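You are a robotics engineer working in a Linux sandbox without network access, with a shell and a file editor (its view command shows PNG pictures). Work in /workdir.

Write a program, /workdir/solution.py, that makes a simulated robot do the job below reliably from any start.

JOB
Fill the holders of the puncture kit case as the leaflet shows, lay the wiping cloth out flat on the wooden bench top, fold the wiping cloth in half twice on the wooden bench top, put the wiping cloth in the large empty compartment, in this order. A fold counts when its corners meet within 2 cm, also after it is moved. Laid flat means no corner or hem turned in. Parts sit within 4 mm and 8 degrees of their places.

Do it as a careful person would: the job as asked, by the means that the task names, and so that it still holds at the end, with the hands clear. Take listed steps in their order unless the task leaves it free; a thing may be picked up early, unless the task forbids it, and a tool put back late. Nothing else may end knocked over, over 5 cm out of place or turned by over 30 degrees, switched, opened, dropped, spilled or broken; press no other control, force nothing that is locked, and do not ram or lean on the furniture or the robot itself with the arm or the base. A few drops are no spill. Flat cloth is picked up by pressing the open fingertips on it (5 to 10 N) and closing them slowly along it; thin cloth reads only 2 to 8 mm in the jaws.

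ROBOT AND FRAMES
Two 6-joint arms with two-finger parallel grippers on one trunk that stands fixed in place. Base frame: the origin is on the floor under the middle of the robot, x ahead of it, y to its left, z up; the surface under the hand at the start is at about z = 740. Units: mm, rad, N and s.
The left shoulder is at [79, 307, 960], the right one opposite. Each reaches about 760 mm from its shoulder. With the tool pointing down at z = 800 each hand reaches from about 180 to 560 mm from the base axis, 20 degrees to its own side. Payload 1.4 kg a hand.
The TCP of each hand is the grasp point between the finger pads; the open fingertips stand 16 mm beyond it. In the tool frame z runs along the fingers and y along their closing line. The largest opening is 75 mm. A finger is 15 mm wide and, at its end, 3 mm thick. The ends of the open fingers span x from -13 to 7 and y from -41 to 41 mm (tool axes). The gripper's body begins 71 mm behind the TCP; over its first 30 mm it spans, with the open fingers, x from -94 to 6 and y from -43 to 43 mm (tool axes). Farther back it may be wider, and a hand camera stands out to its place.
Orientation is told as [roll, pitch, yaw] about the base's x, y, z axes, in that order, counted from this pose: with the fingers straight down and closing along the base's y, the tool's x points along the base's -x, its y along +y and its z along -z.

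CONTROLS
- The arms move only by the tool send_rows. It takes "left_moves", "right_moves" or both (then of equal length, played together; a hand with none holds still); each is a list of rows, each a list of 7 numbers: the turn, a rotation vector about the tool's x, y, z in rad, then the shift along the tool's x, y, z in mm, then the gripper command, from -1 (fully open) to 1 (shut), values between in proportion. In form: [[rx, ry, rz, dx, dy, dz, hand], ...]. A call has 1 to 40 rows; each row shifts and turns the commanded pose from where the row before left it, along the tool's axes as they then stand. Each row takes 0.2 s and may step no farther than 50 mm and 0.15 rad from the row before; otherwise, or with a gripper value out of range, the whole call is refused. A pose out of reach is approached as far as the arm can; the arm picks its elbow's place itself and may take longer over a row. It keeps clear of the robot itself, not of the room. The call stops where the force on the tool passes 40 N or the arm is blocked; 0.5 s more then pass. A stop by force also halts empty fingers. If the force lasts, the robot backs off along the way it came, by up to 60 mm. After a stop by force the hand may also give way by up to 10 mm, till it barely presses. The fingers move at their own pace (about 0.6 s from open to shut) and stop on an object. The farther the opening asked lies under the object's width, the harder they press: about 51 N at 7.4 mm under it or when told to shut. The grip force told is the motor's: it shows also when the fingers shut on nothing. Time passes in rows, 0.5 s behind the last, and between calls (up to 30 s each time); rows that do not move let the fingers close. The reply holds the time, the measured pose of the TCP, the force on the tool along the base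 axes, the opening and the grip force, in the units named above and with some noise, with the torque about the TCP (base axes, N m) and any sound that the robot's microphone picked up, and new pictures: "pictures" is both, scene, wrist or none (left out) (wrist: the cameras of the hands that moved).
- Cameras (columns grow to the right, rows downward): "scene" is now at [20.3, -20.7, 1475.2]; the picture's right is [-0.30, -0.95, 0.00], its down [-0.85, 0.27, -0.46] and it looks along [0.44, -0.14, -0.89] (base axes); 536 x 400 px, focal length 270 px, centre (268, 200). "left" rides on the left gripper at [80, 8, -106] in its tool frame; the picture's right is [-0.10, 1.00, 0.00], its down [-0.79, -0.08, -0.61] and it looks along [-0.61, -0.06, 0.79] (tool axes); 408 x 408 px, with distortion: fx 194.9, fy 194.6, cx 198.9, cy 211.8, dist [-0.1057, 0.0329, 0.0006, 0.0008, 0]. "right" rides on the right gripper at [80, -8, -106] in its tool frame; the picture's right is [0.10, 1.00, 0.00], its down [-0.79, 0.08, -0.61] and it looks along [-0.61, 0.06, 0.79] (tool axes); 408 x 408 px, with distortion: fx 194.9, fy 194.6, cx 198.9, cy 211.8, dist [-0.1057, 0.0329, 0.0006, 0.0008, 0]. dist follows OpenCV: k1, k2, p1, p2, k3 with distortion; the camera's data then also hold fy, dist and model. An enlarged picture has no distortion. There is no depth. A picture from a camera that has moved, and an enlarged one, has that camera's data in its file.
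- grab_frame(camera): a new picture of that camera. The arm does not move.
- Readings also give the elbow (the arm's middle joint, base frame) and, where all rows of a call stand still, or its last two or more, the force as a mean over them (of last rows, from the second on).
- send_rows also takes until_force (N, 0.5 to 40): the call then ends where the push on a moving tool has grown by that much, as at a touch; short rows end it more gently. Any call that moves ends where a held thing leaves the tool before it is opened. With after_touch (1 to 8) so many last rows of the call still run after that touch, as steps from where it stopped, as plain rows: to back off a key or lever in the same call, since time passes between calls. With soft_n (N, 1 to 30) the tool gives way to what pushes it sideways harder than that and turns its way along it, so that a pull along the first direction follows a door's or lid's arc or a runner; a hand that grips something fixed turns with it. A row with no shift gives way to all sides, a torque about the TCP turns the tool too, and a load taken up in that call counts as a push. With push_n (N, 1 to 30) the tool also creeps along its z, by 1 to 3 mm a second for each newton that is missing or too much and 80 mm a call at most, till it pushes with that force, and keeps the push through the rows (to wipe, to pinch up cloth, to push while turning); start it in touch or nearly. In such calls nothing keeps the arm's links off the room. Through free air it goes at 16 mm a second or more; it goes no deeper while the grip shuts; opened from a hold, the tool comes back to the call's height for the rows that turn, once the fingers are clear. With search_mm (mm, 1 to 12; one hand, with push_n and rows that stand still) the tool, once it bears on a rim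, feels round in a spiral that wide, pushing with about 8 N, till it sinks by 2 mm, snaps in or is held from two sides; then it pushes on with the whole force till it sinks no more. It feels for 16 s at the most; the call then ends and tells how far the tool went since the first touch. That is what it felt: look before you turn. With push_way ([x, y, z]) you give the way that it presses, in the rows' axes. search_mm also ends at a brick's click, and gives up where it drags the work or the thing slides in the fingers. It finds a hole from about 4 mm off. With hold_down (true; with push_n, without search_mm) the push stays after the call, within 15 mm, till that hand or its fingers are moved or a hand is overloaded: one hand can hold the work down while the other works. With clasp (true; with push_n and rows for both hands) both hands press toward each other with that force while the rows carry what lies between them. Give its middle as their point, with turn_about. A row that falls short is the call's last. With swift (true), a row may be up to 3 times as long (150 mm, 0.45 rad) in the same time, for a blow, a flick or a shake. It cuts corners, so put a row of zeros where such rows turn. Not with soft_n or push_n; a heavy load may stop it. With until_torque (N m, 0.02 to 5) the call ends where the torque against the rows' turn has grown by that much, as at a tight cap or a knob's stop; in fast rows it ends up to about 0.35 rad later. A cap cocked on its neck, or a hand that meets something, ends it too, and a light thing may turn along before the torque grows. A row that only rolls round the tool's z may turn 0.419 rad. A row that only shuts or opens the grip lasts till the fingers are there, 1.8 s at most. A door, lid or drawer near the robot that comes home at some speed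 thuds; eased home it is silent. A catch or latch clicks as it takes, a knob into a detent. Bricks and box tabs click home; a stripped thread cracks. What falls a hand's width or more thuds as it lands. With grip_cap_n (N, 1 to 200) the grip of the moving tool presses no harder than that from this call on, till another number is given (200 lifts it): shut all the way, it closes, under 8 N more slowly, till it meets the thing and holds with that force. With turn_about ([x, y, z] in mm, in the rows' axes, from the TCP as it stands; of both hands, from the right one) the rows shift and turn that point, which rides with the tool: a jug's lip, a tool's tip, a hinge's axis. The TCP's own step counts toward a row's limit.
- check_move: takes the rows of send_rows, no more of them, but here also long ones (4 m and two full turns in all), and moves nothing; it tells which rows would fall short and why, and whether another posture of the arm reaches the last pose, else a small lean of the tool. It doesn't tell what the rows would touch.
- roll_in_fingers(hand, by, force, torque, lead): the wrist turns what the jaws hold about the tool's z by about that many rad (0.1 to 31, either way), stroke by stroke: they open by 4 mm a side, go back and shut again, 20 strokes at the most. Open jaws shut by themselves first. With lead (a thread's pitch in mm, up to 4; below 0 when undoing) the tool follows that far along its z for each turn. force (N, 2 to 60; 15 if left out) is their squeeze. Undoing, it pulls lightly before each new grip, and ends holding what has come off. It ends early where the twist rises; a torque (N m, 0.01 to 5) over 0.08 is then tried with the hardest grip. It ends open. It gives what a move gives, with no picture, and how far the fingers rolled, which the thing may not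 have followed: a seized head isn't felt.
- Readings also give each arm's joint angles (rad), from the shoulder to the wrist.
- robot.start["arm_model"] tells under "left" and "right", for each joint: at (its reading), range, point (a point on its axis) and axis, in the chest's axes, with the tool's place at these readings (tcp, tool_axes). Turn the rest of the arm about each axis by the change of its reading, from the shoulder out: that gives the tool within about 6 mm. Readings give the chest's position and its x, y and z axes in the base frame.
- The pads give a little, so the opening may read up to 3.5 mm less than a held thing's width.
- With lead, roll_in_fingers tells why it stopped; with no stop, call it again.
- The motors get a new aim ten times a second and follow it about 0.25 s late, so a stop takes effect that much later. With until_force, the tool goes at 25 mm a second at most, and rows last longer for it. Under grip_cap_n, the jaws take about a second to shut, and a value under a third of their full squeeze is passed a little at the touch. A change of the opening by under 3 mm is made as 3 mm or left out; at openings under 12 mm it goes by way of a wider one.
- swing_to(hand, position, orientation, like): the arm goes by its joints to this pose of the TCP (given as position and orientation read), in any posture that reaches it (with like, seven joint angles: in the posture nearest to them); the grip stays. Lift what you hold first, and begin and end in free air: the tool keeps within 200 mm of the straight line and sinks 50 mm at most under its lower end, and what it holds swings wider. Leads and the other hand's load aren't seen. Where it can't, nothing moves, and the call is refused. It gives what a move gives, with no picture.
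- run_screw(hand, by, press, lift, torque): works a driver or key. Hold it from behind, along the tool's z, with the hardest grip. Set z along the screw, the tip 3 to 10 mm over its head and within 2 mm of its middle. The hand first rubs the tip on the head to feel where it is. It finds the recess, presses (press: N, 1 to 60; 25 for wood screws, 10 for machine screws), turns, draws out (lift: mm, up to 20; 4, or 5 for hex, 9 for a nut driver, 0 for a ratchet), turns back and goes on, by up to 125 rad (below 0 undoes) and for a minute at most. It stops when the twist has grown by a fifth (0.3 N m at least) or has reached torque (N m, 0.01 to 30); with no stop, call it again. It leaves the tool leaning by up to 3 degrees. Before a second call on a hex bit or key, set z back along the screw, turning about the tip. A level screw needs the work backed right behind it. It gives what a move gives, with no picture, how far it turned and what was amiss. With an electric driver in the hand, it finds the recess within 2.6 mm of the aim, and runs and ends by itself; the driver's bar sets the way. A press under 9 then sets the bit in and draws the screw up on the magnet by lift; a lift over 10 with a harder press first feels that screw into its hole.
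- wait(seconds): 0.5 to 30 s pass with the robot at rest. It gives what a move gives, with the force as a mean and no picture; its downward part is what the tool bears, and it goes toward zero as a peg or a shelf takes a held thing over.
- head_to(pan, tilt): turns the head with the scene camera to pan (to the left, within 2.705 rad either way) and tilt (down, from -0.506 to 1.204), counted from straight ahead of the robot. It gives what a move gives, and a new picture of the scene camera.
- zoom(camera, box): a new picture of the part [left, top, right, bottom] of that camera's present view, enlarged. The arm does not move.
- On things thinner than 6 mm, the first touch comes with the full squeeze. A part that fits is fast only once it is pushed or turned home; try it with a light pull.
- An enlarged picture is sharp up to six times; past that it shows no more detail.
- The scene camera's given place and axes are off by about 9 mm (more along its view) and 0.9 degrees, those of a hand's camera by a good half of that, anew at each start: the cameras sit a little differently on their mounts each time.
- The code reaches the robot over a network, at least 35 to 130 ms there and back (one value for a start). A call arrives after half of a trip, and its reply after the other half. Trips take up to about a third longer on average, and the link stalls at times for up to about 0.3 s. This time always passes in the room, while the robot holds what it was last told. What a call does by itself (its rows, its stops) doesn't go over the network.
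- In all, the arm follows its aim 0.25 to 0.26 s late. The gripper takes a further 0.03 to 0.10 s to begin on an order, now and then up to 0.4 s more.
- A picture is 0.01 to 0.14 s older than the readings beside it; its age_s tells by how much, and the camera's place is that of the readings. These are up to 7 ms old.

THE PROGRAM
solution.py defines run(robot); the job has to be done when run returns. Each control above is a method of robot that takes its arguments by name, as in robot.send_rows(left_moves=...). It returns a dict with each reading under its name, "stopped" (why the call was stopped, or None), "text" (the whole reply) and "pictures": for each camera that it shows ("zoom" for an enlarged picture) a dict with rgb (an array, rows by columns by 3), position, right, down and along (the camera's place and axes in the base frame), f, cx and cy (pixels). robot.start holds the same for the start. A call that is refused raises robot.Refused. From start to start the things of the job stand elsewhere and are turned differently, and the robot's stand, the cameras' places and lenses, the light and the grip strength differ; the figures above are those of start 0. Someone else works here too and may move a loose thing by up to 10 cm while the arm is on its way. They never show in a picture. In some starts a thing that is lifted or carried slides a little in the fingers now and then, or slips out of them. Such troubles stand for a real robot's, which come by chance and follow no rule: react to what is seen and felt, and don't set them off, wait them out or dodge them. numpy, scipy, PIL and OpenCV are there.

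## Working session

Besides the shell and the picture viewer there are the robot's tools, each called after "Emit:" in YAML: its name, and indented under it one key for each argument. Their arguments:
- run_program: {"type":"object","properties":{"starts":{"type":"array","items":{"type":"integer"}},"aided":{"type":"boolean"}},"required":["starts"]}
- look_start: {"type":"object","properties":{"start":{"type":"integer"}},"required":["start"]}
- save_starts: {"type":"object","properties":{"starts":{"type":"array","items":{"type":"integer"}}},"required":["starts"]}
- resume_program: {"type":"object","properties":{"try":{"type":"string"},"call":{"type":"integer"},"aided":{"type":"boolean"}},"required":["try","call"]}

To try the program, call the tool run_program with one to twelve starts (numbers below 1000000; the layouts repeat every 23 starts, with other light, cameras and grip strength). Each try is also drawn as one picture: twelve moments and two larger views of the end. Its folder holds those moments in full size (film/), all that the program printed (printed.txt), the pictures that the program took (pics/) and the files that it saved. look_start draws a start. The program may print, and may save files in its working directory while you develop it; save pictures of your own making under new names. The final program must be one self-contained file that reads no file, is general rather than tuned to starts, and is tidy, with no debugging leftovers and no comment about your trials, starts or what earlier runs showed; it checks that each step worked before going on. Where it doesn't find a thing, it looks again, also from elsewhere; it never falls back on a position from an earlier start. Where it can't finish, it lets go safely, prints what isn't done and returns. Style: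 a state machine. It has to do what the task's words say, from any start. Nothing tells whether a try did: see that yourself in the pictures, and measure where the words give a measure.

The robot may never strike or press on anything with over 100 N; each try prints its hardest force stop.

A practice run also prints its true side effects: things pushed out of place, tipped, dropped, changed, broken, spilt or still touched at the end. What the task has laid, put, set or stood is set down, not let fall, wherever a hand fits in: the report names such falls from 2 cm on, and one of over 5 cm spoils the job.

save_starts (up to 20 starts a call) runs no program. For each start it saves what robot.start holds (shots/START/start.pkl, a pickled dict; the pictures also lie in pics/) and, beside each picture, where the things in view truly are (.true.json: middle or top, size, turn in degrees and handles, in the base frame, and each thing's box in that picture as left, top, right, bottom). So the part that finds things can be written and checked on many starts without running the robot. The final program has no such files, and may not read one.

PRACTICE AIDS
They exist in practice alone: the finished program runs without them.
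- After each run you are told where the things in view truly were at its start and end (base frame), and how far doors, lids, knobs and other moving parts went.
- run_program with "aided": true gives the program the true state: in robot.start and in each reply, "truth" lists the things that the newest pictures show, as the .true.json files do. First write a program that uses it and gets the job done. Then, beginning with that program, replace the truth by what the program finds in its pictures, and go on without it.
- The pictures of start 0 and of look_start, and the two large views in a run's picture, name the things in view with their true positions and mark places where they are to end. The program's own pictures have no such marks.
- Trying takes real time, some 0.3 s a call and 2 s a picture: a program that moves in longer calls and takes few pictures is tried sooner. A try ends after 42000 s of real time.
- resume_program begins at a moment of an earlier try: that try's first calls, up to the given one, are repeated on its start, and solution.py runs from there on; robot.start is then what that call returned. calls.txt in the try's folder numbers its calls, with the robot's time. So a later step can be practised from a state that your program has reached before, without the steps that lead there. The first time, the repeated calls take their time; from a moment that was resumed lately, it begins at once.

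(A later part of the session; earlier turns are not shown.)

```bash
cd /workdir && cat src/00_head.py src/10_arm.py src/20_view.py
```

```text
"""Pack a puncture kit: fill the holders, then spread, fold and stow the wiping cloth.

Lengths are in mm and angles in rad. A pose is a 4 x 4 matrix in the base frame.
"""
from copy import copy
from functools import cached_property

import cv2
import numpy as np
from scipy import ndimage
from scipy.spatial.transform import Rotation

HANDS = ("left", "right")
BENCH_Z = 740.0
EX, EY, EZ = np.eye(3)


# ----------------------------------------------------------------------------- geometry

def unit(v):
    v = np.asarray(v, float)
    return v / (np.linalg.norm(v, axis=-1, keepdims=True) + 1e-12)


def wrap(angle):
    return (angle + np.pi) % (2 * np.pi) - np.pi


def heading(v):
    return np.arctan2(v[1], v[0])


def level(angle):
    """The level unit vector with this heading."""
    return np.array([np.cos(angle), np.sin(angle), 0.0])


def at_height(point, z):
    return np.array([point[0], point[1], z], float)


def rot(v):
    return cv2.Rodrigues(np.array(v, float))[0]


def rotvec(R):
    return Rotation.from_matrix(R).as_rotvec()


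def pose(R, p):
    T = np.eye(4)
    T[:3, :3], T[:3, 3] = R, p
    return T


def inverse(T):
    return pose(T[:3, :3].T, -T[:3, :3].T @ T[:3, 3])


def apply(T, points):
    return np.asarray(points, float) @ T[:3, :3].T + T[:3, 3]


def shifted(T, by):
    return pose(T[:3, :3], T[:3, 3] + by)


def stepped(T, step):
    """T after a step (turn, shift) along its own axes."""
    return T @ pose(rot(step[:3]), step[3:])


def step_between(A, B):
    D = inverse(A) @ B
    return np.r_[rotvec(D[:3, :3]), D[:3, 3]]


def circle(radius, z, count=32):
    a = np.arange(count) * 2 * np.pi / count
    return np.c_[radius * np.cos(a), radius * np.sin(a), np.full(count, float(z))]


# ----------------------------------------------------------------------------- the arms

DOWN = np.diag([-1.0, 1.0, -1.0])
SIDE = {"left": 1, "right": -1}
ARM_BASE = {hand: np.array([60.0, 300.0 * side, 960.0]) for hand, side in SIDE.items()}
LINKS = np.array([[0, 0, 0], [20, 0, 0], [0, 0, 264], [245, 0, 60], [74, 0, 0], [0, 0, 0]], float)
JOINT_AXES = (EZ, EY, EY, EY, EZ, EX)
FLANGE = pose(rot(EY * np.pi / 2), [166.3, 0, -44])
WRIST = inverse(FLANGE)[:3, 3]
JOINT_RANGE = np.array([[-2.5, 2.5], [-1.53, 2.05], [-1.12, 1.48],
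                        [-1.53, 1.53], [-1.53, 1.53], [-2.05, 2.05]])
JOINT_STIFFNESS = np.array([80, 80, 80, 12, 10, 10]) * 1000.0
DECK = np.array([[x, y, 890.0] for x in (-70, 158) for y in (-415, 415)])  # carries the arms
FINGERTIP = np.array([7.0, 1.7, 15.5])  # in the tool frame, y counted from the pad
TIPS = np.array([1.5, 0.0, 16.0])  # between the ends of the fingers
FINGER = [np.array([[7, 0, 16], [7, 3.2, 16], [-4, 0, 16], [-4, 3.2, 16],
                    [6, 0, -17], [6, 10.5, -17], [-38, 0, -17], [-38, 10.5, -17]], float),
          np.array([[6, 0, -17], [6, 10.5, -17], [-38, 0, -17], [-38, 10.5, -17],
                    [6, 0, -68], [6, 32, -68], [-80, 0, -68], [-80, 32, -68]], float)]
PALM = np.array([[x, y, z] for x in (-94, 6) for y in (-50, 50) for z in (-62, -125)], float)


def link_frames(hand, q, links=LINKS):
    """The frames of an arm's six links and of its tool."""
    frames = [pose(np.eye(3), ARM_BASE[hand])]
    for axis, angle, link in zip(JOINT_AXES, q, links):
        frames.append(frames[-1] @ pose(rot(axis * angle), link))
    return frames[1:] + [frames[-1] @ FLANGE]


def joints(hand, T):
    """Joint angles for a tool pose; beyond reach, those of the stretched arm."""
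    wrist = apply(T, WRIST) - ARM_BASE[hand]
    swing = heading(wrist)
    axes = rot(-EZ * swing) @ T[:3, :3]
    yaw, pitch = np.arcsin(np.clip(axes[1, 2], -1, 1)), np.arctan2(-axes[2, 2], axes[0, 2])
    if pitch < -np.pi / 2:
        pitch += 2 * np.pi
    out = np.hypot(wrist[0], wrist[1]) - 74 * np.cos(pitch) - 20
    up = wrist[2] + 74 * np.sin(pitch)
    upper, fore = 264.0, np.hypot(245, 60)
    bend = np.arccos(np.clip((out ** 2 + up ** 2 - upper ** 2 - fore ** 2) / (2 * upper * fore), -1, 1))
    shoulder = np.arctan2(out, up) - np.arctan2(fore * np.sin(bend), upper + fore * np.cos(bend))
    elbow = bend + np.arctan2(60, 245) - np.pi / 2
    rest = (rot(EY * pitch) @ rot(EZ * yaw)).T @ axes
    return np.array([swing, shoulder, elbow, pitch - shoulder - elbow, yaw,
                     np.arctan2(rest[2, 1], rest[1, 1])])


def reach_margin(hand, T):
    """How far the joints are from their limits, or the wrist from the deck; negative if out of reach."""
    q = joints(hand, T)
    off_deck = np.hypot(*np.maximum(apply(T, WRIST) - DECK.max(0), 0)[[0, 2]])
    return min((q - JOINT_RANGE[:, 0]).min(), (JOINT_RANGE[:, 1] - q).min(), (off_deck - 74) / 100)


def pressing(hand, T, force):
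    """The pose to aim at so that the soft arm, held up at T, presses down with that force."""
    q = joints(hand, T)
    frames = link_frames(hand, q)
    torques = [f[:3, :3] @ axis @ np.cross(apply(T, TIPS) - f[:3, 3], -EZ * force)
               for f, axis in zip(frames, JOINT_AXES)]
    return link_frames(hand, q + torques / JOINT_STIFFNESS)[-1] @ inverse(frames[-1]) @ T


def bearing(hand, point):
    return heading(np.asarray(point)[:2] - ARM_BASE[hand][:2])


def tool_pose(point, yaw, tilt=0.0, toward=None):
    """Fingers down and turned by yaw, then tilted so that they point toward a heading."""
    lean = rot(rot(EZ * (yaw if toward is None else toward)) @ EY * -tilt)
    return pose(lean @ rot(EZ * yaw) @ DOWN, point)


def tips_pose(point, yaw, tilt, sway=0.0):
    """The lowest edge of the shut fingertips at a point; sway leans them along their closing line."""
    R = rot(rot(EZ * yaw) @ EX * sway) @ tool_pose(point, yaw, tilt)[:3, :3]
    return pose(R, point - R @ TIPS + EZ * 5.5 * abs(R[2, 0]))


def finger_solids(opening):
    return [(solid + EY * opening / 2) * [1, side, 1] for solid in FINGER for side in (-1, 1)]


PARKED = {hand: tool_pose([270, 320 * side, 1130], 0.1 * side, 0.6) for hand, side in SIDE.items()}


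# ----------------------------------------------------------------------------- pictures

class View:
    """A picture with its camera's lens and pose."""

    def __init__(self, picture):
        self.rgb = np.asarray(picture["rgb"], np.float32)
        self.focal = np.array([picture["f"], picture.get("fy", picture["f"])])
        self.centre = np.array([picture["cx"], picture["cy"]]) - 0.5
        self.dist = np.asarray(picture.get("dist", np.zeros(5)), float)
        u, _, vt = np.linalg.svd(np.c_[picture["right"], picture["down"], picture["along"]])
        self.told = pose(u @ vt, picture["position"])
        self.pose = self.told
        self.size = np.array(self.rgb.shape[1::-1])
        self.clear = np.ones(self.rgb.shape[:2], np.float32)
        self.smooth = cv2.GaussianBlur(self.rgb, (0, 0), 0.8)

    def project(self, points):
        local = (points - self.pose[:3, 3]) @ self.pose[:3, :3]
        xy = np.clip(local[..., :2] / np.maximum(local[..., 2:], 1.0), -8, 8)
        if self.dist.any():
            k1, k2, p1, p2 = self.dist[:4]
            r2 = (xy ** 2).sum(-1, keepdims=True)
            skew = 2 * (xy @ [p2, p1])[..., None]
            xy = xy * (1 + k1 * r2 + k2 * r2 ** 2 + skew) + r2 * [p2, p1]
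        return xy * self.focal + self.centre

    def on_level(self, pixels, z):
        """The points at height z that these pixels show."""
        xy = (np.asarray(pixels, float) - self.centre) / self.focal
        if self.dist.any():
            xy = cv2.undistortPoints(xy.reshape(-1, 1, 2), np.eye(3), self.dist).reshape(xy.shape)
        rays = xy @ self.pose[:3, :2].T + self.pose[:3, 2]
        return self.pose[:3, 3] + rays * (z - self.pose[2, 3]) / np.minimum(rays[..., 2:], -0.02)

    def scale_at(self, point):
        """Pixels per mm."""
        return self.focal[0] / max((point - self.pose[:3, 3]) @ self.pose[:3, 2], 50.0)

    def shows(self, pixels, margin=3):
        inside = ((pixels > margin) & (pixels < self.size - 1 - margin)).all(-1)
        return inside & (sample(self.clear, pixels) > 0.99)

    def faces(self, points):
        return (points - self.pose[:3, 3]) @ self.pose[:3, 2] > 30

    def cover(self, solids, margin=0):
        """A mask of where convex solids appear."""
        mask = np.zeros(self.rgb.shape[:2], np.uint8)
        for solid in solids:
            hull = cv2.convexHull(np.round(self.project(solid)).astype(np.int32))
            cv2.fillConvexPoly(mask, hull, 1)
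            if margin:
                cv2.polylines(mask, [hull], True, 1, 2 * margin + 1)
        return mask > 0

    def hide(self, solids, margin=3):
        self.clear[self.cover(solids, margin)] = 0

    @cached_property
    def blueness(self):
        return (self.smooth[..., 2] - self.smooth[..., 0]) / (self.smooth.sum(-1) + 45)

    @cached_property
    def light(self):
        return cv2.GaussianBlur(((self.rgb[..., 1:] / 255) ** 2.2).mean(-1), (0, 0), 0.8)


def sample(image, pixels):
    """Interpolated values of an image at an array of (column, row) places."""
    grid = np.asarray(pixels, np.float32)
    if grid.size == 0:
        return np.zeros(grid.shape[:-1] + image.shape[2:], np.float32)
    values = cv2.remap(image, grid if grid.ndim == 3 else grid.reshape(-1, 1, 2), None,
                       cv2.INTER_LINEAR, borderMode=cv2.BORDER_REPLICATE)
    return values.reshape(grid.shape[:-1] + image.shape[2:])


def profiles(image, pixels, normals, offsets):
    return sample(image, pixels[:, None] + normals[:, None] * offsets[..., None])


def peaks(scores, offsets):
    """For each row of scores, the offset and the height of its highest point."""
    at = np.clip(scores.argmax(1), 1, len(offsets) - 2)
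    before, top, after = (scores[np.arange(len(at)), at + k] for k in (-1, 0, 1))
    fine = np.clip(0.5 * (before - after) / np.minimum(before - 2 * top + after, -1e-6), -1, 1)
    height = np.where((top >= before) & (top >= after), top, 0.0)
    return offsets[at] + fine * (offsets[1] - offsets[0]), height


def outline(view, T, solid, spacing=4.0):
    """Points along the outline of a convex solid: on the solid, in the picture, outward normals."""
    pixels = view.project(apply(T, solid))
    hull = cv2.convexHull(pixels.astype(np.float32), returnPoints=False).ravel()
    hull = np.r_[hull, hull[0]]
    sides = np.diff(pixels[hull], axis=0)
    run = np.r_[0, np.cumsum(np.linalg.norm(sides, axis=1) + 1e-6)]
    count = int(np.clip(run[-1] / spacing, 12, 500))
    at = (np.arange(count) + 0.5) * run[-1] / count
    points = np.stack([np.interp(at, run, solid[hull, k]) for k in range(3)], 1)
    normals = unit(sides[np.searchsorted(run, at) - 1]) @ [[0, -1], [1, 0]]
    return points, view.project(apply(T, points)), normals


class Edges:
    """Model points with the places across their edges at which a view shows them."""

    def __init__(self, view, points, normals, seen, weights):
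        keep = weights > 0
        self.view, self.sought = view, len(points)
        self.points, self.normals = points[keep], normals[keep]
        self.seen, self.weights = seen[keep], weights[keep]

    def errors(self, T):
        return ((self.view.project(apply(T, self.points)) - self.seen) * self.normals).sum(1)


def solve_pose(T, edges, prior, prior_info, tolerance):
    """Robust least squares for a pose; gives it with the information that the edges hold."""
    def errors(at):
        return np.concatenate([e.errors(at) for e in edges])

    weights = np.concatenate([e.weights for e in edges])
    nudges = np.diag([1e-4] * 3 + [1e-2] * 3)
    for limit in (2.0 * tolerance, 1.4 * tolerance, tolerance):
        error = errors(T)
        slope = np.stack([(errors(stepped(T, n)) - error) / n.sum() for n in nudges], 1)
        weighted = slope.T * (weights / (1 + (error / limit) ** 2) ** 2 / max(tolerance, 1.0) ** 2)
        info = weighted @ slope
        pull = weighted @ error + prior_info @ step_between(prior, T)
        T = stepped(T, -np.linalg.solve(info + prior_info, pull))
    return T, info


def agreement(T, edges, tolerance=1.5):
    """How many of the model's points lie on an edge, and how many were sought."""
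    return sum((np.abs(e.errors(T)) < tolerance).sum() for e in edges), sum(e.sought for e in edges)


def spread_info(turn, shift):
    return np.diag(1.0 / np.r_[np.broadcast_to(turn, 3), np.broadcast_to(shift, 3)] ** 2)


def level_grid(centre, half, pitch, z):
    """A square of points at height z: rows run along x, columns along y."""
    steps = np.arange(-half, half + pitch / 2, pitch)
    x, y = np.meshgrid(centre[0] + steps, centre[1] + steps, indexing="ij")
    return np.stack([x, y, np.full_like(x, z)], -1)
```

```bash
cd /workdir && cat src/70_rig.py src/60_calib.py
```

```text
# ----------------------------------------------------------------------------- the robot

GIVE = 2.0  # mm that a hand yields to a newton


class Setback(Exception):
    """A step did not come out as it should."""


def other(hand):
    return "right" if hand == "left" else "left"


class Rig:
    """The robot's controls in terms of true poses."""

    def __init__(self, robot):
        self.robot = robot
        self.last = robot.start
        self.aim = {hand: self.reading(hand) for hand in HANDS}
        self.astray = dict.fromkeys(HANDS, False)
        self.jaws = {hand: min(self.width(hand), 75.0) for hand in HANDS}
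        self.scene_picture = self._frame("scene")
        self.calibration = Calibration(
            {hand: inverse(self.reading(hand)) @ View(self._frame(hand)).told for hand in HANDS})

    # Readings

    def reading(self, hand):
        turn = Rotation.from_euler("xyz", self.last[hand + "_orientation"]).as_matrix()
        return pose(turn @ DOWN, self.last[hand + "_position"])

    def at(self, hand):
        return self.calibration.tool(hand, self.reading(hand))

    def width(self, hand):
        return self.last[hand + "_grip_width"]

    def force(self, hand):
        return np.array(self.last[hand + "_wrist_force"])

    def margin(self, hand, T, room=0.0):
        """The joints' margin at a pose, and so many mm farther from the shoulder."""
        reading = self.calibration.reading_for(hand, T)
        beyond = shifted(reading, rot(EZ * bearing(hand, T[:3, 3])) @ EX * room)
        return min(reach_margin(hand, reading), reach_margin(hand, beyond))

    # Pictures

    def _frame(self, camera):
        return self.robot.grab_frame(camera=camera)["pictures"][camera]

    def _view(self, camera, picture):
        view = View(picture)
        view.pose = self.calibration.camera(camera, view.told)
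        if camera == "scene":
            view.hide([DECK] + [solid for hand in HANDS for solid in self._arm_solids(hand)])
        else:
            tool = view.pose @ inverse(self.calibration.mount(camera))
            view.hide([apply(tool, s) for s in finger_solids(self.width(camera)) + [PALM]],
                      int(1 + 1.5 * view.scale_at(tool[:3, 3])))
        return view

    def _arm_solids(self, hand):
        frames = link_frames(hand, joints(hand, self.reading(hand)))
        ball = 55 * np.r_[circle(1, 0, 8), circle(0.7, 0.7, 8), circle(0.7, -0.7, 8)]
        tool = self.at(hand)
        spine = [f[:3, 3] for f in frames[1:5]] + [apply(tool, [-44, 0, -110])]
        camera = apply(tool, self.calibration.mount(hand)[:3, 3])
        return ([np.r_[ball + a, ball + b] for a, b in zip(spine, spine[1:])]
                + [apply(tool, s) for s in finger_solids(self.width(hand)) + [PALM]]
                + [np.r_[ball * 0.35 + camera, ball * 0.35 + spine[-1]]])

    def look(self, camera):
        picture = self._frame(camera)
        if camera == "scene":
            self.scene_picture = picture
        return self._view(camera, picture)

    def turn_head(self, pan, tilt):
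        self.robot.head_to(pan=float(pan), tilt=float(tilt))
        return self.look("scene")

    def zoom(self, camera, box):
        picture = self.robot.zoom(camera=camera, box=[int(round(b)) for b in box])["pictures"]["zoom"]
        return self._view(camera, picture)

    def zoom_on(self, points, margin):
        """An enlarged scene picture of some points and so many mm around them."""
        view = View(self.scene_picture)
        view.pose = self.calibration.camera("scene", view.told)
        pixels = view.project(np.reshape(points, (-1, 1, 3)) + circle(margin, 0, 8)).reshape(-1, 2)
        low = np.clip(pixels.min(0), 0, view.size - 30)
        return self.zoom("scene", np.r_[low, np.clip(pixels.max(0), low + 30, view.size)])

    # Moves

    def _rows(self, hand, start, end, count):
        turn = rotvec(start[:3, :3].T @ end[:3, :3]) / count
        shift = start[:3, :3].T @ (end[:3, 3] - start[:3, 3]) / count
        return [[*turn, *(rot(-turn * k) @ shift), 1 - self.jaws[hand] / 37.5] for k in range(count)]

    def send(self, rows, loaded=False, **options):
        """Play rows for one or both hands; gives why they were stopped, or None.

        The commanded poses are kept track of, and set right by the readings unless a load
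        holds the hands off them.
        """
        for first in range(0, max(map(len, rows.values())), 40):
            batch = {hand: [[float(x) for x in row] for row in own[first:first + 40]]
                     for hand, own in rows.items()}
            self.last = self.robot.send_rows(**{h + "_moves": r for h, r in batch.items()}, **options)
            stopped = self.last["stopped"] or next(
                (f"{key}: {why}" for key, why in self.last.items() if "out of reach" in key), None)
            for hand, own in batch.items():
                for row in own:
                    self.aim[hand] = stepped(self.aim[hand], row[:6])
                lag = step_between(self.aim[hand], self.reading(hand))
                trace("lag", hand, lag * [57, 57, 57, 1, 1, 1], self.force(hand), list(options), stopped, level=2)
                self.astray[hand] = np.linalg.norm(lag[3:]) > 7 or np.linalg.norm(lag[:3]) > 0.04
                if stopped or "push_n" in options:
                    self.aim[hand] = self.reading(hand)
                    if not stopped:
                        way = np.array(options["push_way"]) * GIVE * options["push_n"]
                        self.aim[hand] = stepped(self.aim[hand], np.r_[0, 0, 0, way])
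                elif not loaded:
                    self.aim[hand] = stepped(self.aim[hand], lag * (1.0 if self.astray[hand] else 0.25))
            if stopped:
                break
        return stopped

    def move(self, paths, speed=150.0, rest=0, **options):
        """Take hands through equally long lists of poses, at so many mm a second."""
        aims = {hand: [self.aim[hand]] + [self.calibration.reading_for(hand, T) for T in path]
                for hand, path in paths.items()}
        rows = {hand: [] for hand in paths}
        for k in range(len(next(iter(paths.values())))):
            steps = np.array([step_between(a[k], a[k + 1]) for a in aims.values()])
            count = int(np.ceil(max(np.linalg.norm(steps[:, 3:], axis=1).max() / (0.2 * speed),
                                    np.linalg.norm(steps[:, :3], axis=1).max() / 0.145, 1)))
            for hand, a in aims.items():
                rows[hand] += self._rows(hand, a[k], a[k + 1], count)
        for hand in rows:
            rows[hand] += self.still(hand, rest)
        return self.send(rows, **options)

    def go(self, paths, speed=150.0, rest=0, loaded=False):
        """As move, for a way that has to be free."""
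        stopped = self.move(paths, speed, rest, loaded=loaded)
        if not stopped and not loaded and any(self.astray[hand] for hand in paths):
            stopped = self.move({hand: path[-1:] for hand, path in paths.items()}, speed, rest)
        if stopped:
            raise Setback(f"a move was stopped: {stopped}")

    def still(self, hand, count):
        return [[0.0] * 6 + [1 - self.jaws[hand] / 37.5]] * count

    def set_jaws(self, hand, opening, rows=1, **options):
        """Bring the fingers to an opening, evenly over so many rows."""
        widths = np.linspace(min(self.width(hand), 75.0), opening, rows + 1)[1:]
        self.jaws[hand] = opening
        return self.send({hand: [[0.0] * 6 + [min(1 - w / 37.5, 1.0)] for w in widths]}, **options)

    def work_jaws(self, hand, opening, target):
        """Open or shut the fingers slowly while the hand goes to a pose."""
        end = self.calibration.reading_for(hand, target)
        for _ in range(4):
            start = min(self.width(hand), 75.0)
            count = max(int(abs(opening - start) / 4.5), 1)
            self.jaws[hand] = opening
            rows = zip(self._rows(hand, self.aim[hand], end, count), np.linspace(start, opening, count + 1)[1:])
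            if not self.send({hand: [row[:6] + [1 - w / 37.5] for row, w in rows]}, loaded=True):
                break

    def route(self, hand, target, height, start=None):
        """Poses that lead up to a height, across it by the joints, and down to a target."""
        start = self.at(hand) if start is None else start
        ends = [self.raised(hand, T, height) for T in (start, target)]
        first, last = (joints(hand, T) for T in ends)
        count = int(np.abs(last - first).max() / 0.5) + 1
        path = [ends[0]] if start[2, 3] < height - 3 else []
        for share in np.arange(1, count) / count:
            T = link_frames(hand, first + (last - first) * share)[-1]
            T[2, 3] = max(T[2, 3], min(ends[0][2, 3], ends[1][2, 3]))
            path.append(T)
        return path + ([ends[1]] if target[2, 3] < height - 3 else []) + [target]

    def raised(self, hand, T, height):
        """T lifted to a height, leaning outward as far as the arm needs there."""
        if T[2, 3] >= height:
            return T
        lifted = shifted(T, EZ * (height - T[2, 3]))
        across = rot(EZ * bearing(hand, T[:3, 3])) @ EY
        for lean in np.arange(0, 0.65, 0.1):
            leaning = pose(rot(-across * lean) @ T[:3, :3], lifted[:3, 3])
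            if self.margin(hand, leaning) > min(0.12, self.margin(hand, T)):
                return leaning
        return lifted

    def travel(self, hand, target, height=870.0, speed=200.0, rest=0):
        self.go({hand: self.route(hand, target, height)}, speed, rest)

    def park(self, *hands):
        for hand in hands:
            if np.linalg.norm(self.at(hand)[:3, 3] - PARKED[hand][:3, 3]) > 50:
                self.travel(hand, PARKED[hand], 900.0, 240.0)


# ----------------------------------------------------------------------------- calibration

def find_fingertips(views, mount, opening):
    """Both fingertips' pixels, from views in which only the background differs, or None."""
    view = copy(views[0])
    view.pose = mount
    values = np.array([v.rgb.max(-1) for v in views])
    brightest = np.percentile(values, 75, axis=0).astype(np.float32)
    tips = []
    for side in (-1, 1):
        tip = (FINGERTIP + EY * opening / 2) * [1, side, 1]
        upward = unit(np.cross(EY, tip - mount[:3, 3]))
        rows, columns = np.mgrid[20:-26:-0.25, -22:22:0.25]
        pixels = view.project(tip + rows[..., None] * upward + columns[..., None] * EY)
        patch = sample(brightest, pixels)
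        dark, bright = np.percentile(patch[-8:], 5), np.median(patch[:80])
        labels, count = ndimage.label(patch < 0.4 * dark + 0.6 * bright)
        if count == 0 or bright < dark + 40:
            return None
        finger = labels == np.bincount(labels[-8:].ravel(), minlength=2)[1:].argmax() + 1
        top = finger.any(1).argmax()
        band = np.nonzero(finger[top + 4:top + 8])[1]
        if top == 0 or not 4 <= len(band) / 4 <= 24:
            return None
        tips.append(pixels[top, int(round(band.mean()))])
    return np.array(tips)


class Calibration:
    """A Kalman filter over the errors of the arms and cameras, with the case as its landmark.

    Each arm has joint offsets (6), shifts of its base and wrist (3 + 3), the error of its
    camera's mount (6) and the sag of three joints.
    """
    SCENE, CASE = slice(0, 6), slice(6, 9)
    ARM = {"left": slice(9, 30), "right": slice(30, 51)}
    SAG = np.array([0.0017, 0.0012, 0.006])

    def __init__(self, mounts):
        arm = [0.012, 0.02, 0.02, 0.05, 0.04, 0.04, 18, 12, 10, 3, 3, 3,
               0.01, 0.01, 0.01, 5, 5, 5, 0.001, 0.002, 0.004]
        self.mounts = mounts
        self.state = np.zeros(51)
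        self.cov = np.diag(np.r_[[0.011] * 3, 6, 6, 12, 1, 500, 500, arm, arm] ** 2)

    def tool(self, hand, reading, state=None):
        """Where a hand truly is when it reads this pose."""
        errors = (self.state if state is None else state)[self.ARM[hand]]
        q = joints(hand, reading)
        wrist = 1.9 * np.cos(q[1:4].sum())
        elbow = wrist + 5.3 * np.cos(q[1] + q[2] - 0.24)
        load = np.array([elbow + 8.6 * np.sin(q[1]), elbow, wrist])
        links = LINKS.copy()
        links[[0, 4]] += errors[6:12].reshape(2, 3)
        bent = q + errors[:6] + np.r_[0, (self.SAG + errors[18:]) * (load - [7, 5, 0]), 0, 0]
        return link_frames(hand, bent, links)[-1] @ inverse(link_frames(hand, q)[-1]) @ reading

    def reading_for(self, hand, target):
        reading = target
        for _ in range(3):
            reading = reading @ inverse(self.tool(hand, reading)) @ target
        return reading

    def mount(self, hand, state=None):
        return stepped(self.mounts[hand], (self.state if state is None else state)[self.ARM[hand]][12:18])

    def camera(self, name, told, state=None):
        """Where a camera truly is when it is told to be there."""
        state = self.state if state is None else state
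        if name == "scene":
            return stepped(told, state[self.SCENE])
        return self.tool(name, told @ inverse(self.mounts[name]), state) @ self.mount(name, state)

    def case(self, state=None):
        yaw, x, y = (self.state if state is None else state)[self.CASE]
        return pose(rot(EZ * yaw), [x, y, BENCH_Z])

    def move_case(self, T):
        """Forget where the case was; it is now about there."""
        self.state[self.CASE] = heading(T[:3, 0]), T[0, 3], T[1, 3]
        self.cov[self.CASE, :] = self.cov[:, self.CASE] = 0
        self.cov[self.CASE, self.CASE] = np.diag([0.1, 30, 30]) ** 2

    def see_case(self, name, view, T, info):
        """Take in a fit of the case; False if it contradicts what is known."""
        seen = inverse(view.pose) @ T
        eye = inverse(seen)[:3, 3]
        swing = np.r_[np.eye(3), np.cross(eye, np.eye(3)).T]
        turn, shift = (0.0005, 0.3) if name == "scene" else (0.004, 0.8)
        noise = (2.0 * np.linalg.inv(info + spread_info(0.1, 30)) + turn ** 2 * swing @ swing.T
                 + np.diag([0.001] * 3 + [shift] * 3) ** 2)
        own = self.SCENE if name == "scene" else self.ARM[name]
        return self._update(
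            lambda x: step_between(seen, inverse(self.camera(name, view.told, x)) @ self.case(x)),
            noise, np.r_[own, self.CASE])

    def see_fingertips(self, hand, view, pixels, opening):
        tips = (FINGERTIP + EY * opening / 2) * [[1, -1, 1], [1, 1, 1]]
        view = copy(view)

        def residual(x):
            view.pose = self.mount(hand, x)
            return (view.project(tips) - pixels).ravel()

        return self._update(residual, 0.4 ** 2 * np.eye(4), np.r_[self.ARM[hand]][12:18])

    def _update(self, residual, noise, involved):
        state = self.state.copy()
        for _ in range(3):
            error = residual(state)
            slope = np.zeros((len(error), len(state)))
            for k in involved:
                slope[:, k] = (residual(state + 1e-4 * (np.arange(len(state)) == k)) - error) / 1e-4
            surprise = error + slope @ (self.state - state)
            weight = np.linalg.inv(slope @ self.cov @ slope.T + noise)
            gain = self.cov @ slope.T @ weight
            state = self.state - gain @ surprise
        self.surprise = surprise @ weight @ surprise
        if self.surprise > 60:
            return False
        rest = np.eye(len(state)) - gain @ slope
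        self.state, self.cov = state, rest @ self.cov @ rest.T + gain @ noise @ gain.T
        return True
```

```bash
cd /workdir && cat src/50_cloth.py src/85_clothhands.py src/87_clothwork.py
```

```text
# ----------------------------------------------------------------------------- the cloth

CLOTH_SIDE = 276.0


def disc(radius):
    return cv2.getStructuringElement(cv2.MORPH_ELLIPSE, (2 * radius + 1, 2 * radius + 1))


def morph(mask, kind, radius):
    return cv2.morphologyEx(mask.astype(np.uint8), kind, disc(max(int(round(radius)), 1))) > 0


def largest(mask):
    labels, _ = ndimage.label(mask)
    return labels == np.bincount(labels.ravel(), minlength=2)[1:].argmax() + 1


def cloth_mask(rgb, seen, pitch, least=0.19):
    """The red cloth with its white stripes and its sheen, in a top view."""
    redness, warmth = hues(rgb)
    red = morph((redness > least + 0.8 * np.maximum(warmth, 0.1)) & seen, cv2.MORPH_OPEN, 1)
    if not red.any():
        return red
    red &= rgb[..., 0] > 0.3 * np.median(rgb[red, 0])
    sheen = (redness > 0.08 + 1.1 * np.abs(warmth)) & (rgb[..., 0] > 0.8 * np.median(rgb[red, 0]))
    red |= sheen & seen & morph(red, cv2.MORPH_DILATE, 16 / pitch)
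    return ndimage.binary_fill_holes(morph(red, cv2.MORPH_CLOSE, 9 / pitch))


def spot_cloth(view):
    """The points of the bench that the cloth covers in a wide view, or None."""
    pitch = 4.0
    grid = level_grid((500, -100), 720, pitch, BENCH_Z)
    pixels = view.project(grid)
    seen = view.shows(pixels) & (np.abs(grid[..., 0] - 500) < 400)
    mask = morph(cloth_mask(sample(view.rgb, pixels), seen, pitch, 0.09), cv2.MORPH_CLOSE, 16 / pitch)
    mask = largest(morph(mask, cv2.MORPH_OPEN, 24 / pitch))
    return grid[mask] if mask.sum() * pitch ** 2 > 6000 else None


class Hem:
    """The stretch of the cloth's outline from one corner to another, anticlockwise."""

    def __init__(self, cloth, first, last):
        count = len(cloth.outline)
        self.points = cloth.outline[(first + np.arange((last - first) % count + 1)) % count]
        self.ends = self.points[[0, -1]]
        self.middle = self.ends.mean(0)
        self.length = np.linalg.norm(self.ends[1] - self.ends[0])
        self.along = unit(self.ends[1] - self.ends[0])
        self.outward = np.cross(self.along, EZ)
        self.sag = np.abs((self.points - self.middle) @ self.outward).max()
        self.turns = cloth.turns[[first, last]]

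    @property
    def flaws(self):
        """About zero for a whole, straight hem between sharp corners."""
        return (abs(self.length - CLOTH_SIDE + 4) / 30 + self.sag / 20
                + np.maximum(1.35 - self.turns, 0).sum() * 1.5)

    def end_for(self, hand):
        return self.ends[(self.ends[:, 1] * SIDE[hand]).argmax()]


class ClothMap:
    """The cloth as seen from above, on a grid of millimetres."""

    def __init__(self, view, centre, half=300, z=BENCH_Z + 2):
        self.view = view
        self.grid = level_grid(np.round(centre[:2]), half, 1.0, z)
        pixels = view.project(self.grid)
        self.seen = view.shows(pixels)
        self.rgb = sample(view.smooth, pixels)
        self.red = cloth_mask(self.rgb, self.seen, 1.0)
        self.mask = largest(self.red)
        self.points = self.grid[self.mask]
        self.area = len(self.points)

    @cached_property
    def outline(self):
        """Points a millimetre apart, anticlockwise."""
        cells = cv2.findContours(self.mask.astype(np.uint8), cv2.RETR_EXTERNAL, cv2.CHAIN_APPROX_NONE)[0][0][:, 0]
        ring = ndimage.gaussian_filter1d(self.grid[cells[:, 1], cells[:, 0]], 1.5, axis=0, mode="wrap")
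        run = np.r_[0, np.cumsum(np.linalg.norm(np.diff(ring, axis=0), axis=1))]
        return np.stack([np.interp(np.arange(run[-1]), run, ring[:, k]) for k in range(3)], 1)

    @cached_property
    def turns(self):
        ahead = np.roll(self.outline, -22, axis=0) - self.outline
        return wrap(heading(ahead.T) - heading(np.roll(ahead, 22, axis=0).T))

    @cached_property
    def corners(self):
        """Places along the outline where it turns sharply."""
        highest = ndimage.maximum_filter1d(self.turns, 51, mode="wrap")
        return np.nonzero((self.turns == highest) & (self.turns > 0.5))[0]

    @cached_property
    def depth(self):
        """How far each cell lies inside the outline; negative outside."""
        return ndimage.distance_transform_edt(self.mask) - ndimage.distance_transform_edt(~self.mask)

    def depth_at(self, points):
        return sample(self.depth.astype(np.float32), (points - self.grid[0, 0])[..., 1::-1])

    def hold_near(self, point, outward, depth):
        """The nearest place for a fingertip that has so much cloth ahead of it and some on all sides."""
        near = self.points[np.linalg.norm(self.points - point, axis=1) < depth + 50]
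        lack = np.maximum(16 - self.depth_at(near), 0) + np.maximum(-self.depth_at(near + outward * depth), 0)
        return near[(np.linalg.norm(near - point, axis=1) + 5 * lack).argmin()]

    def hems(self):
        return [Hem(self, first, last) for first in self.corners for last in self.corners if first != last]

    @cached_property
    def sides(self):
        """The four sides of a roughly rectangular outline."""
        yaw = np.radians(cv2.minAreaRect(self.outline[:, :2].astype(np.float32))[2])
        tips = [(self.outline @ (rot(EZ * (yaw + np.pi * (0.25 + k / 2))) @ EX)).argmax() for k in range(5)]
        return [Hem(self, first, last) for first, last in zip(tips, tips[1:])]

    def side_facing(self, direction):
        return max(self.sides, key=lambda side: side.outward @ direction)

    @property
    def unevenness(self):
        """Under one where the cloth lies flat with no corner or hem turned in."""
        return max((1 - self.area / CLOTH_SIDE ** 2) / 0.045,
                   *((CLOTH_SIDE - side.length) / 18 for side in self.sides),
                   *(side.sag / 9 for side in self.sides),
                   *((1.5 - side.turns[0]) / 0.42 for side in self.sides))

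    def shift_in(self, view, point, ahead=None):
        """How far the outline near a point appears shifted in another view; None if it is not there."""
        local = ClothMap(view, point, 70)
        edge = (local.red ^ morph(local.red, cv2.MORPH_ERODE, 1)) & ndimage.binary_erosion(local.seen, iterations=6)
        edge = local.grid[edge & (np.linalg.norm(local.grid - point, axis=-1) < 55)]
        if ahead is not None:
            edge = edge[(edge - point) @ ahead > -25]
        if len(edge) < 20:
            return None
        shifts = level_grid((0, 0), 22, 1.0, 0.0).reshape(-1, 3)
        misses = np.minimum(np.abs(self.depth_at(edge[None, ::2] - shifts[:, None]) - 1), 4.0).mean(1)
        best = (misses + 0.03 * np.linalg.norm(shifts, axis=1)).argmin()
        trace("shift_in", shifts[best], misses[best], len(edge))
        return shifts[best] if misses[best] < 2.6 else None


class ClothHands:
    """Pinches hems, carries them and lays them down."""
    DEPTH, PRESS = 32.0, 8.5

    def __init__(self, rig):
        self.rig = rig
        self.yaw, self.tilt = {}, {}

    def holds(self, hand):
        return hand in self.yaw and 0.6 < self.rig.width(hand) < 15

    def posture(self, hand, points, outward, freedom=0.0):
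        """The cost, yaw and tilt of the best pinch about across a hem that also reaches these points."""
        options = [(np.inf, 0.0, 0.0)]
        for off in np.unique(np.linspace(-freedom, freedom, 9)):
            for yaw in wrap(heading(outward) + off + np.array([-0.5, 0.5]) * np.pi):
                inward = -SIDE[hand] * np.sin(yaw)
                for tilt in np.arange(0.16 * max(inward, 0), 0.73, 0.06):
                    if all(self.rig.margin(hand, tips_pose(at_height(p, BENCH_Z + z), yaw, tilt), 12) > 0.08
                           for p in points for z in (30, 0)):
                        twist = abs(wrap(yaw - bearing(hand, points[0])))
                        options.append((abs(off) + 3 * tilt ** 2 + tilt + 0.1 * twist + max(-inward, 0), yaw, tilt))
                        break
        return min(options)

    def holding(self, hand, point):
        """The fingertips at a point, leaning no more than the arm needs from how they pinched."""
        yaw, tilt = self.yaw[hand], self.tilt[hand]
        away = np.sign(wrap(bearing(hand, point) - yaw))
        most = 0.75 + max(point[2] - BENCH_Z, 0) / 200
        leans = [(more, sway) for more in np.arange(0, min(most, 1.2) - tilt, 0.1) for sway in np.arange(-0.2, 1.2, 0.1)]
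        for more, sway in sorted(leans, key=lambda lean: lean[0] ** 2 + 1.5 * lean[1] ** 2):
            T = tips_pose(point, yaw, tilt + more, sway * away)
            if reach_margin(hand, T) > 0 and self.rig.margin(hand, T, 20) > 0.08:
                return T
        raise Setback(f"the {hand} hand cannot take the cloth there")

    def pinch(self, hand, cloth, near, outward, freedom=0.0, depth=DEPTH, layers=1, then=()):
        """Set one finger on the cloth, and sweep the hem up against it with the other.

        Gives the place of the cloth that is held.
        """
        rig = self.rig
        cost, yaw, tilt = self.posture(hand, [cloth.hold_near(near, outward, depth), *then], outward, freedom)
        if np.isinf(cost):
            raise Setback(f"the {hand} hand cannot reach the cloth")
        across = level(yaw + np.pi / 2)
        across *= np.sign(across @ outward)
        for deeper in (0, 4, 8):
            held = cloth.hold_near(near, across, depth + deeper)
            rig.jaws[hand] = opening = depth + deeper + 10
            shut = tips_pose(at_height(held, BENCH_Z + 1), yaw, tilt)
            rig.travel(hand, shifted(shut, across * opening / 2 + EZ * 28), BENCH_Z + (30 if deeper else 75), rest=1)
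            shift = cloth.shift_in(rig.look(hand), near)
            if shift is None:
                raise Setback("the cloth is not where it was seen")
            shut = shifted(shut, shift * (freedom < 0.5))
            opened = shifted(shut, across * opening / 2)
            rig.go({hand: [shifted(opened, EZ * 3), pressing(hand, opened, self.PRESS)]}, 70, loaded=True)
            rig.work_jaws(hand, 0.0, pressing(hand, shut, self.PRESS))
            trace("pinch", hand, yaw, tilt, rig.width(hand), rig.at(hand)[:3, 3] - shut[:3, 3], rig.force(hand))
            rig.move({hand: [shifted(shut, EZ * 12)]}, 70)
            if rig.width(hand) > 0.6 * layers:
                self.yaw[hand], self.tilt[hand] = yaw, tilt
                return held
        raise Setback(f"the {hand} hand did not get hold of the cloth")

    def carry(self, points, speed=100.0):
        """Take the held places along equally long lists of points."""
        paths = {hand: [self.holding(hand, p) for p in path] for hand, path in points.items()}
        self.rig.go(paths, speed, loaded=len(points) > 1)
        if not all(self.holds(hand) for hand in points):
            raise Setback("the cloth slipped from the fingers")

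    def let_go(self, hand, point, outward, opening=56.0, stroke=0.0):
        """Set the held hem down at a point, open toward its edge and rise straight."""
        rig = self.rig
        T = self.holding(hand, point)
        rig.go({hand: [T]}, 50, loaded=True)
        opened = shifted(T, unit(T[:3, 1] * [1, 1, 0]) * np.sign(T[:3, 1] @ outward) * 12
                         + EZ * abs(T[2, 1]) * opening / 2)
        rig.work_jaws(hand, opening, opened)
        trace_hand(rig, hand)
        del self.yaw[hand]
        end = shifted(opened, outward * stroke)
        rig.move({hand: [end, rig.raised(hand, end, end[2, 3] + 45)]}, 80)


class ClothWork:
    """Spreads, folds and stows the cloth, on the free strip of bench beside the parts board."""
    NEAR_X = 258.0  # the nearest place at which both hands can hold a hem

    def __init__(self, rig, board):
        self.rig, self.hands, self.board = rig, ClothHands(rig), board
        self.y = min(0.0, apply(board, rectangle(BOARD_HALF))[:, 1].min() - CLOTH_SIDE / 2 - 35)
        self.pulls = self.lays = 0

    def point(self, x, aside, height):
        return np.array([x, self.y + aside, BENCH_Z + height])

    def look(self):
        self.rig.park(*HANDS)
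        for pan, tilt in HEAD_POSES:
            covered = spot_cloth(self.rig.turn_head(pan, tilt))
            if covered is not None:
                cloth = ClothMap(self.rig.zoom_on(covered[::5], 75), covered.mean(0))
                if cloth.area > 8000:
                    trace_cloth(cloth)
                    return cloth
        raise Setback("the cloth was not found")

    def off_board(self, points):
        """How far points are from the parts board."""
        return (np.abs(apply(inverse(self.board), points))[..., :2] - BOARD_HALF).max(-1).min()

    # Spreading

    def spread(self):
        """One step toward a flat cloth; True once it is flat."""
        cloth = self.look()
        near = cloth.side_facing(-EX)
        if cloth.unevenness < 1 + 0.08 * max(self.lays - 1, 0) and self._can_lift(near):
            return True
        hems = [hem for hem in cloth.hems() if hem.flaws < 3 and abs(hem.outward[0]) > 0.65 and self._can_lift(hem)]
        trace("hems", [(round(h.flaws, 1), round(h.outward[0], 1)) for h in hems])
        if hems:
            self.lays += 1
            self._lay(cloth, min(hems, key=lambda hem: hem.flaws + 0.15 * hem.outward[0]))
        else:
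            self.pulls += 1
            self._pull(cloth)
        return False

    def _can_lift(self, hem):
        return self.off_board(hem.points) > 8 and all(
            np.isfinite(self.hands.posture(hand, [hem.end_for(hand) - hem.outward * 32], hem.outward, 0.3)[0])
            for hand in HANDS)

    def _pull(self, cloth):
        """Drag the cloth by one corner, so that a hem trails straight behind it."""
        way = level(-0.75 * np.pi)
        tip = cloth.outline[max(cloth.corners, key=lambda k: cloth.outline[k] @ way + 25 * min(cloth.turns[k], 1.4))]
        outward = unit(tip - cloth.points[np.linalg.norm(cloth.points - tip, axis=1) < 45].mean(0))
        goal = self.point(385, -125, 0)
        hand = min(HANDS, key=lambda h: self.hands.posture(h, [tip - outward * 32], outward, 1.2)[0]
                   + max(np.linalg.norm((goal - ARM_BASE[h])[:2]) - 600, 0) / 40)
        held = self.hands.pinch(hand, cloth, tip, outward, 1.2)
        self.trail(hand, held)

    def trail(self, hand, start):
        """Lay the cloth down behind the one corner that a hand holds."""
        base = at_height(ARM_BASE[hand], BENCH_Z)
        goal = self.point(385, -125, 0)
        goal[1] = max(goal[1], base[1] - 520)
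        path = [start + (goal - start) * 0.3 + EZ * 45, goal + [25, 90, 35], goal + EZ * 25]
        if np.linalg.norm(goal - start) < 200:
            path[:1] = [goal + [40, 100, 200], goal + [60, 270, 280], goal + [50, 200, 120]]
        self.hands.carry({hand: path})
        self.hands.let_go(hand, goal + EZ * 5, -EY)

    def _lay(self, cloth, hem):
        """Hang the cloth up by two corners and draw it out over the bench."""
        for hand in HANDS:
            self.hands.pinch(hand, cloth, hem.end_for(hand), hem.outward, 0.3)
        sense = np.sign(hem.outward[0])
        for hand in HANDS:
            self.hands.yaw[hand] -= wrap(heading(hem.outward * sense))
        first = 410 - sense * 160

        def path(*stations):
            return {hand: [self.point(x, SIDE[hand] * half, z) for x, z, half in stations] for hand in HANDS}

        self.hands.carry(path((380, 110, 115), (380, 270, 122), (first, 275, 124)), 120)
        self.rig.robot.wait(seconds=1.0)
        trace_hang(self.rig)
        taut = ((10, 258), (65, 235), (155, 180), (215, 130), (280, 60), (308, 28))
        self.hands.carry(path(*((first + sense * x, z, 124) for x, z in taut)))
        for hand in HANDS:
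            self.hands.let_go(hand, self.point(first + sense * 312, SIDE[hand] * 124, V.get("z0", 5)), EX * sense)

    # Folding

    def fold_once(self):
        """Bring the near hem over to the far one, drawing the cloth into easy reach on the way."""
        cloth = self.look()
        near, far = cloth.side_facing(-EX), cloth.side_facing(EX)
        ahead = unit(far.middle - near.middle)
        inward = {hand: -SIDE[hand] * far.along for hand in HANDS}
        held = {hand: self.hands.pinch(hand, cloth, near.end_for(hand), near.outward,
                                       then=[far.end_for(hand) - ahead * 90 + inward[hand] * 16]) for hand in HANDS}
        self.hands.carry({hand: [held[hand] + ahead * d + EZ * z for d, z in ((-5, 60), (-8, 135), (35, 110), (75, 70))]
                          for hand in HANDS})
        ends = {}
        for hand in HANDS:
            corner = self._corner_ahead(hand, far.end_for(hand) - ahead * 80, ahead, -inward[hand])
            ends[hand] = corner + inward[hand] * 16 - ahead * V.get("short1", 26)
        self.hands.carry({hand: [ends[hand] - ahead * 25 + EZ * 40, ends[hand] + EZ * 18] for hand in HANDS}, 80)
        trace_hang(self.rig)
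        for hand in HANDS:
            self.hands.let_go(hand, ends[hand] + EZ * V.get("z1", 5), ahead, stroke=V.get("stroke", 0))

    def _corner_ahead(self, hand, guess, ahead, aside):
        """The corner of the lying layer toward which a hand is carrying the other."""
        local = ClothMap(self.rig.look(hand), guess, 80)
        points = local.grid[local.red]
        if len(points) < 500:
            raise Setback("the cloth's far corner is not in sight")
        front = points[points @ ahead > (points @ ahead).max() - 22]
        corner = front[(front @ (ahead + aside)).argmax()]
        trace("corner", hand, corner - guess, true_near(corner))
        trace_map(local, corner)
        return corner

    def fold_twice(self):
        """Bring the right end over to the left one."""
        cloth, hand = self.look(), "right"
        start, end = cloth.side_facing(-EY), cloth.side_facing(EY)
        crease = cloth.side_facing(-EX)
        ahead, aside = -crease.along, -crease.outward
        self.hands.pinch(hand, cloth, start.ends[0] + start.along * V.get("inset2", 78), -ahead, layers=2,
                         depth=V.get("depth2", 34), then=[end.middle - ahead * 35])
        held = at_height(apply(self.rig.at(hand), TIPS), BENCH_Z)
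        self.hands.carry({hand: [held + ahead * d + EZ * z for d, z in ((25, 35), (60, 72), (105, 90), (155, 62))]})
        corner = self._corner_ahead(hand, end.ends[0], ahead, aside)
        goal = held + ahead * ((corner - held) @ ahead - V.get("short2", 34))
        self.hands.carry({hand: [goal - ahead * 20 + EZ * 38, goal + EZ * 22]}, 80)
        trace_hang(self.rig)
        self.hands.let_go(hand, goal + EZ * (V.get("z1", 5) + 5), ahead, stroke=V.get("stroke", 0))

    def stow(self):
        """Draw the folded cloth by its crease over the case's wall into the compartment."""
        cloth, hand = self.look(), "right"
        crease = cloth.side_facing(-EY)
        case = self.rig.calibration.case()
        middle, into = apply(case, [COMPARTMENT_X, 0, CASE_FLOOR]), -case[:3, 1] * np.sign(case[1, 1])
        depth = V.get("depth3", 36)
        held = self.hands.pinch(hand, cloth, crease.middle, crease.outward, depth=depth, layers=4, then=[middle])
        goal = middle + into * (CLOTH_SIDE / 4 - depth + 5)
        self.hands.carry({hand: [held + crease.outward * 30 + EZ * 30]})
        self.hands.yaw[hand] += wrap(heading(into) - heading(crease.outward))
        self.hands.carry({hand: [middle - into * 190 + EZ * 60, middle - into * 70 + EZ * 70, goal + EZ * 25]}, 80)
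        self.hands.let_go(hand, goal + EZ * 8, into)
```

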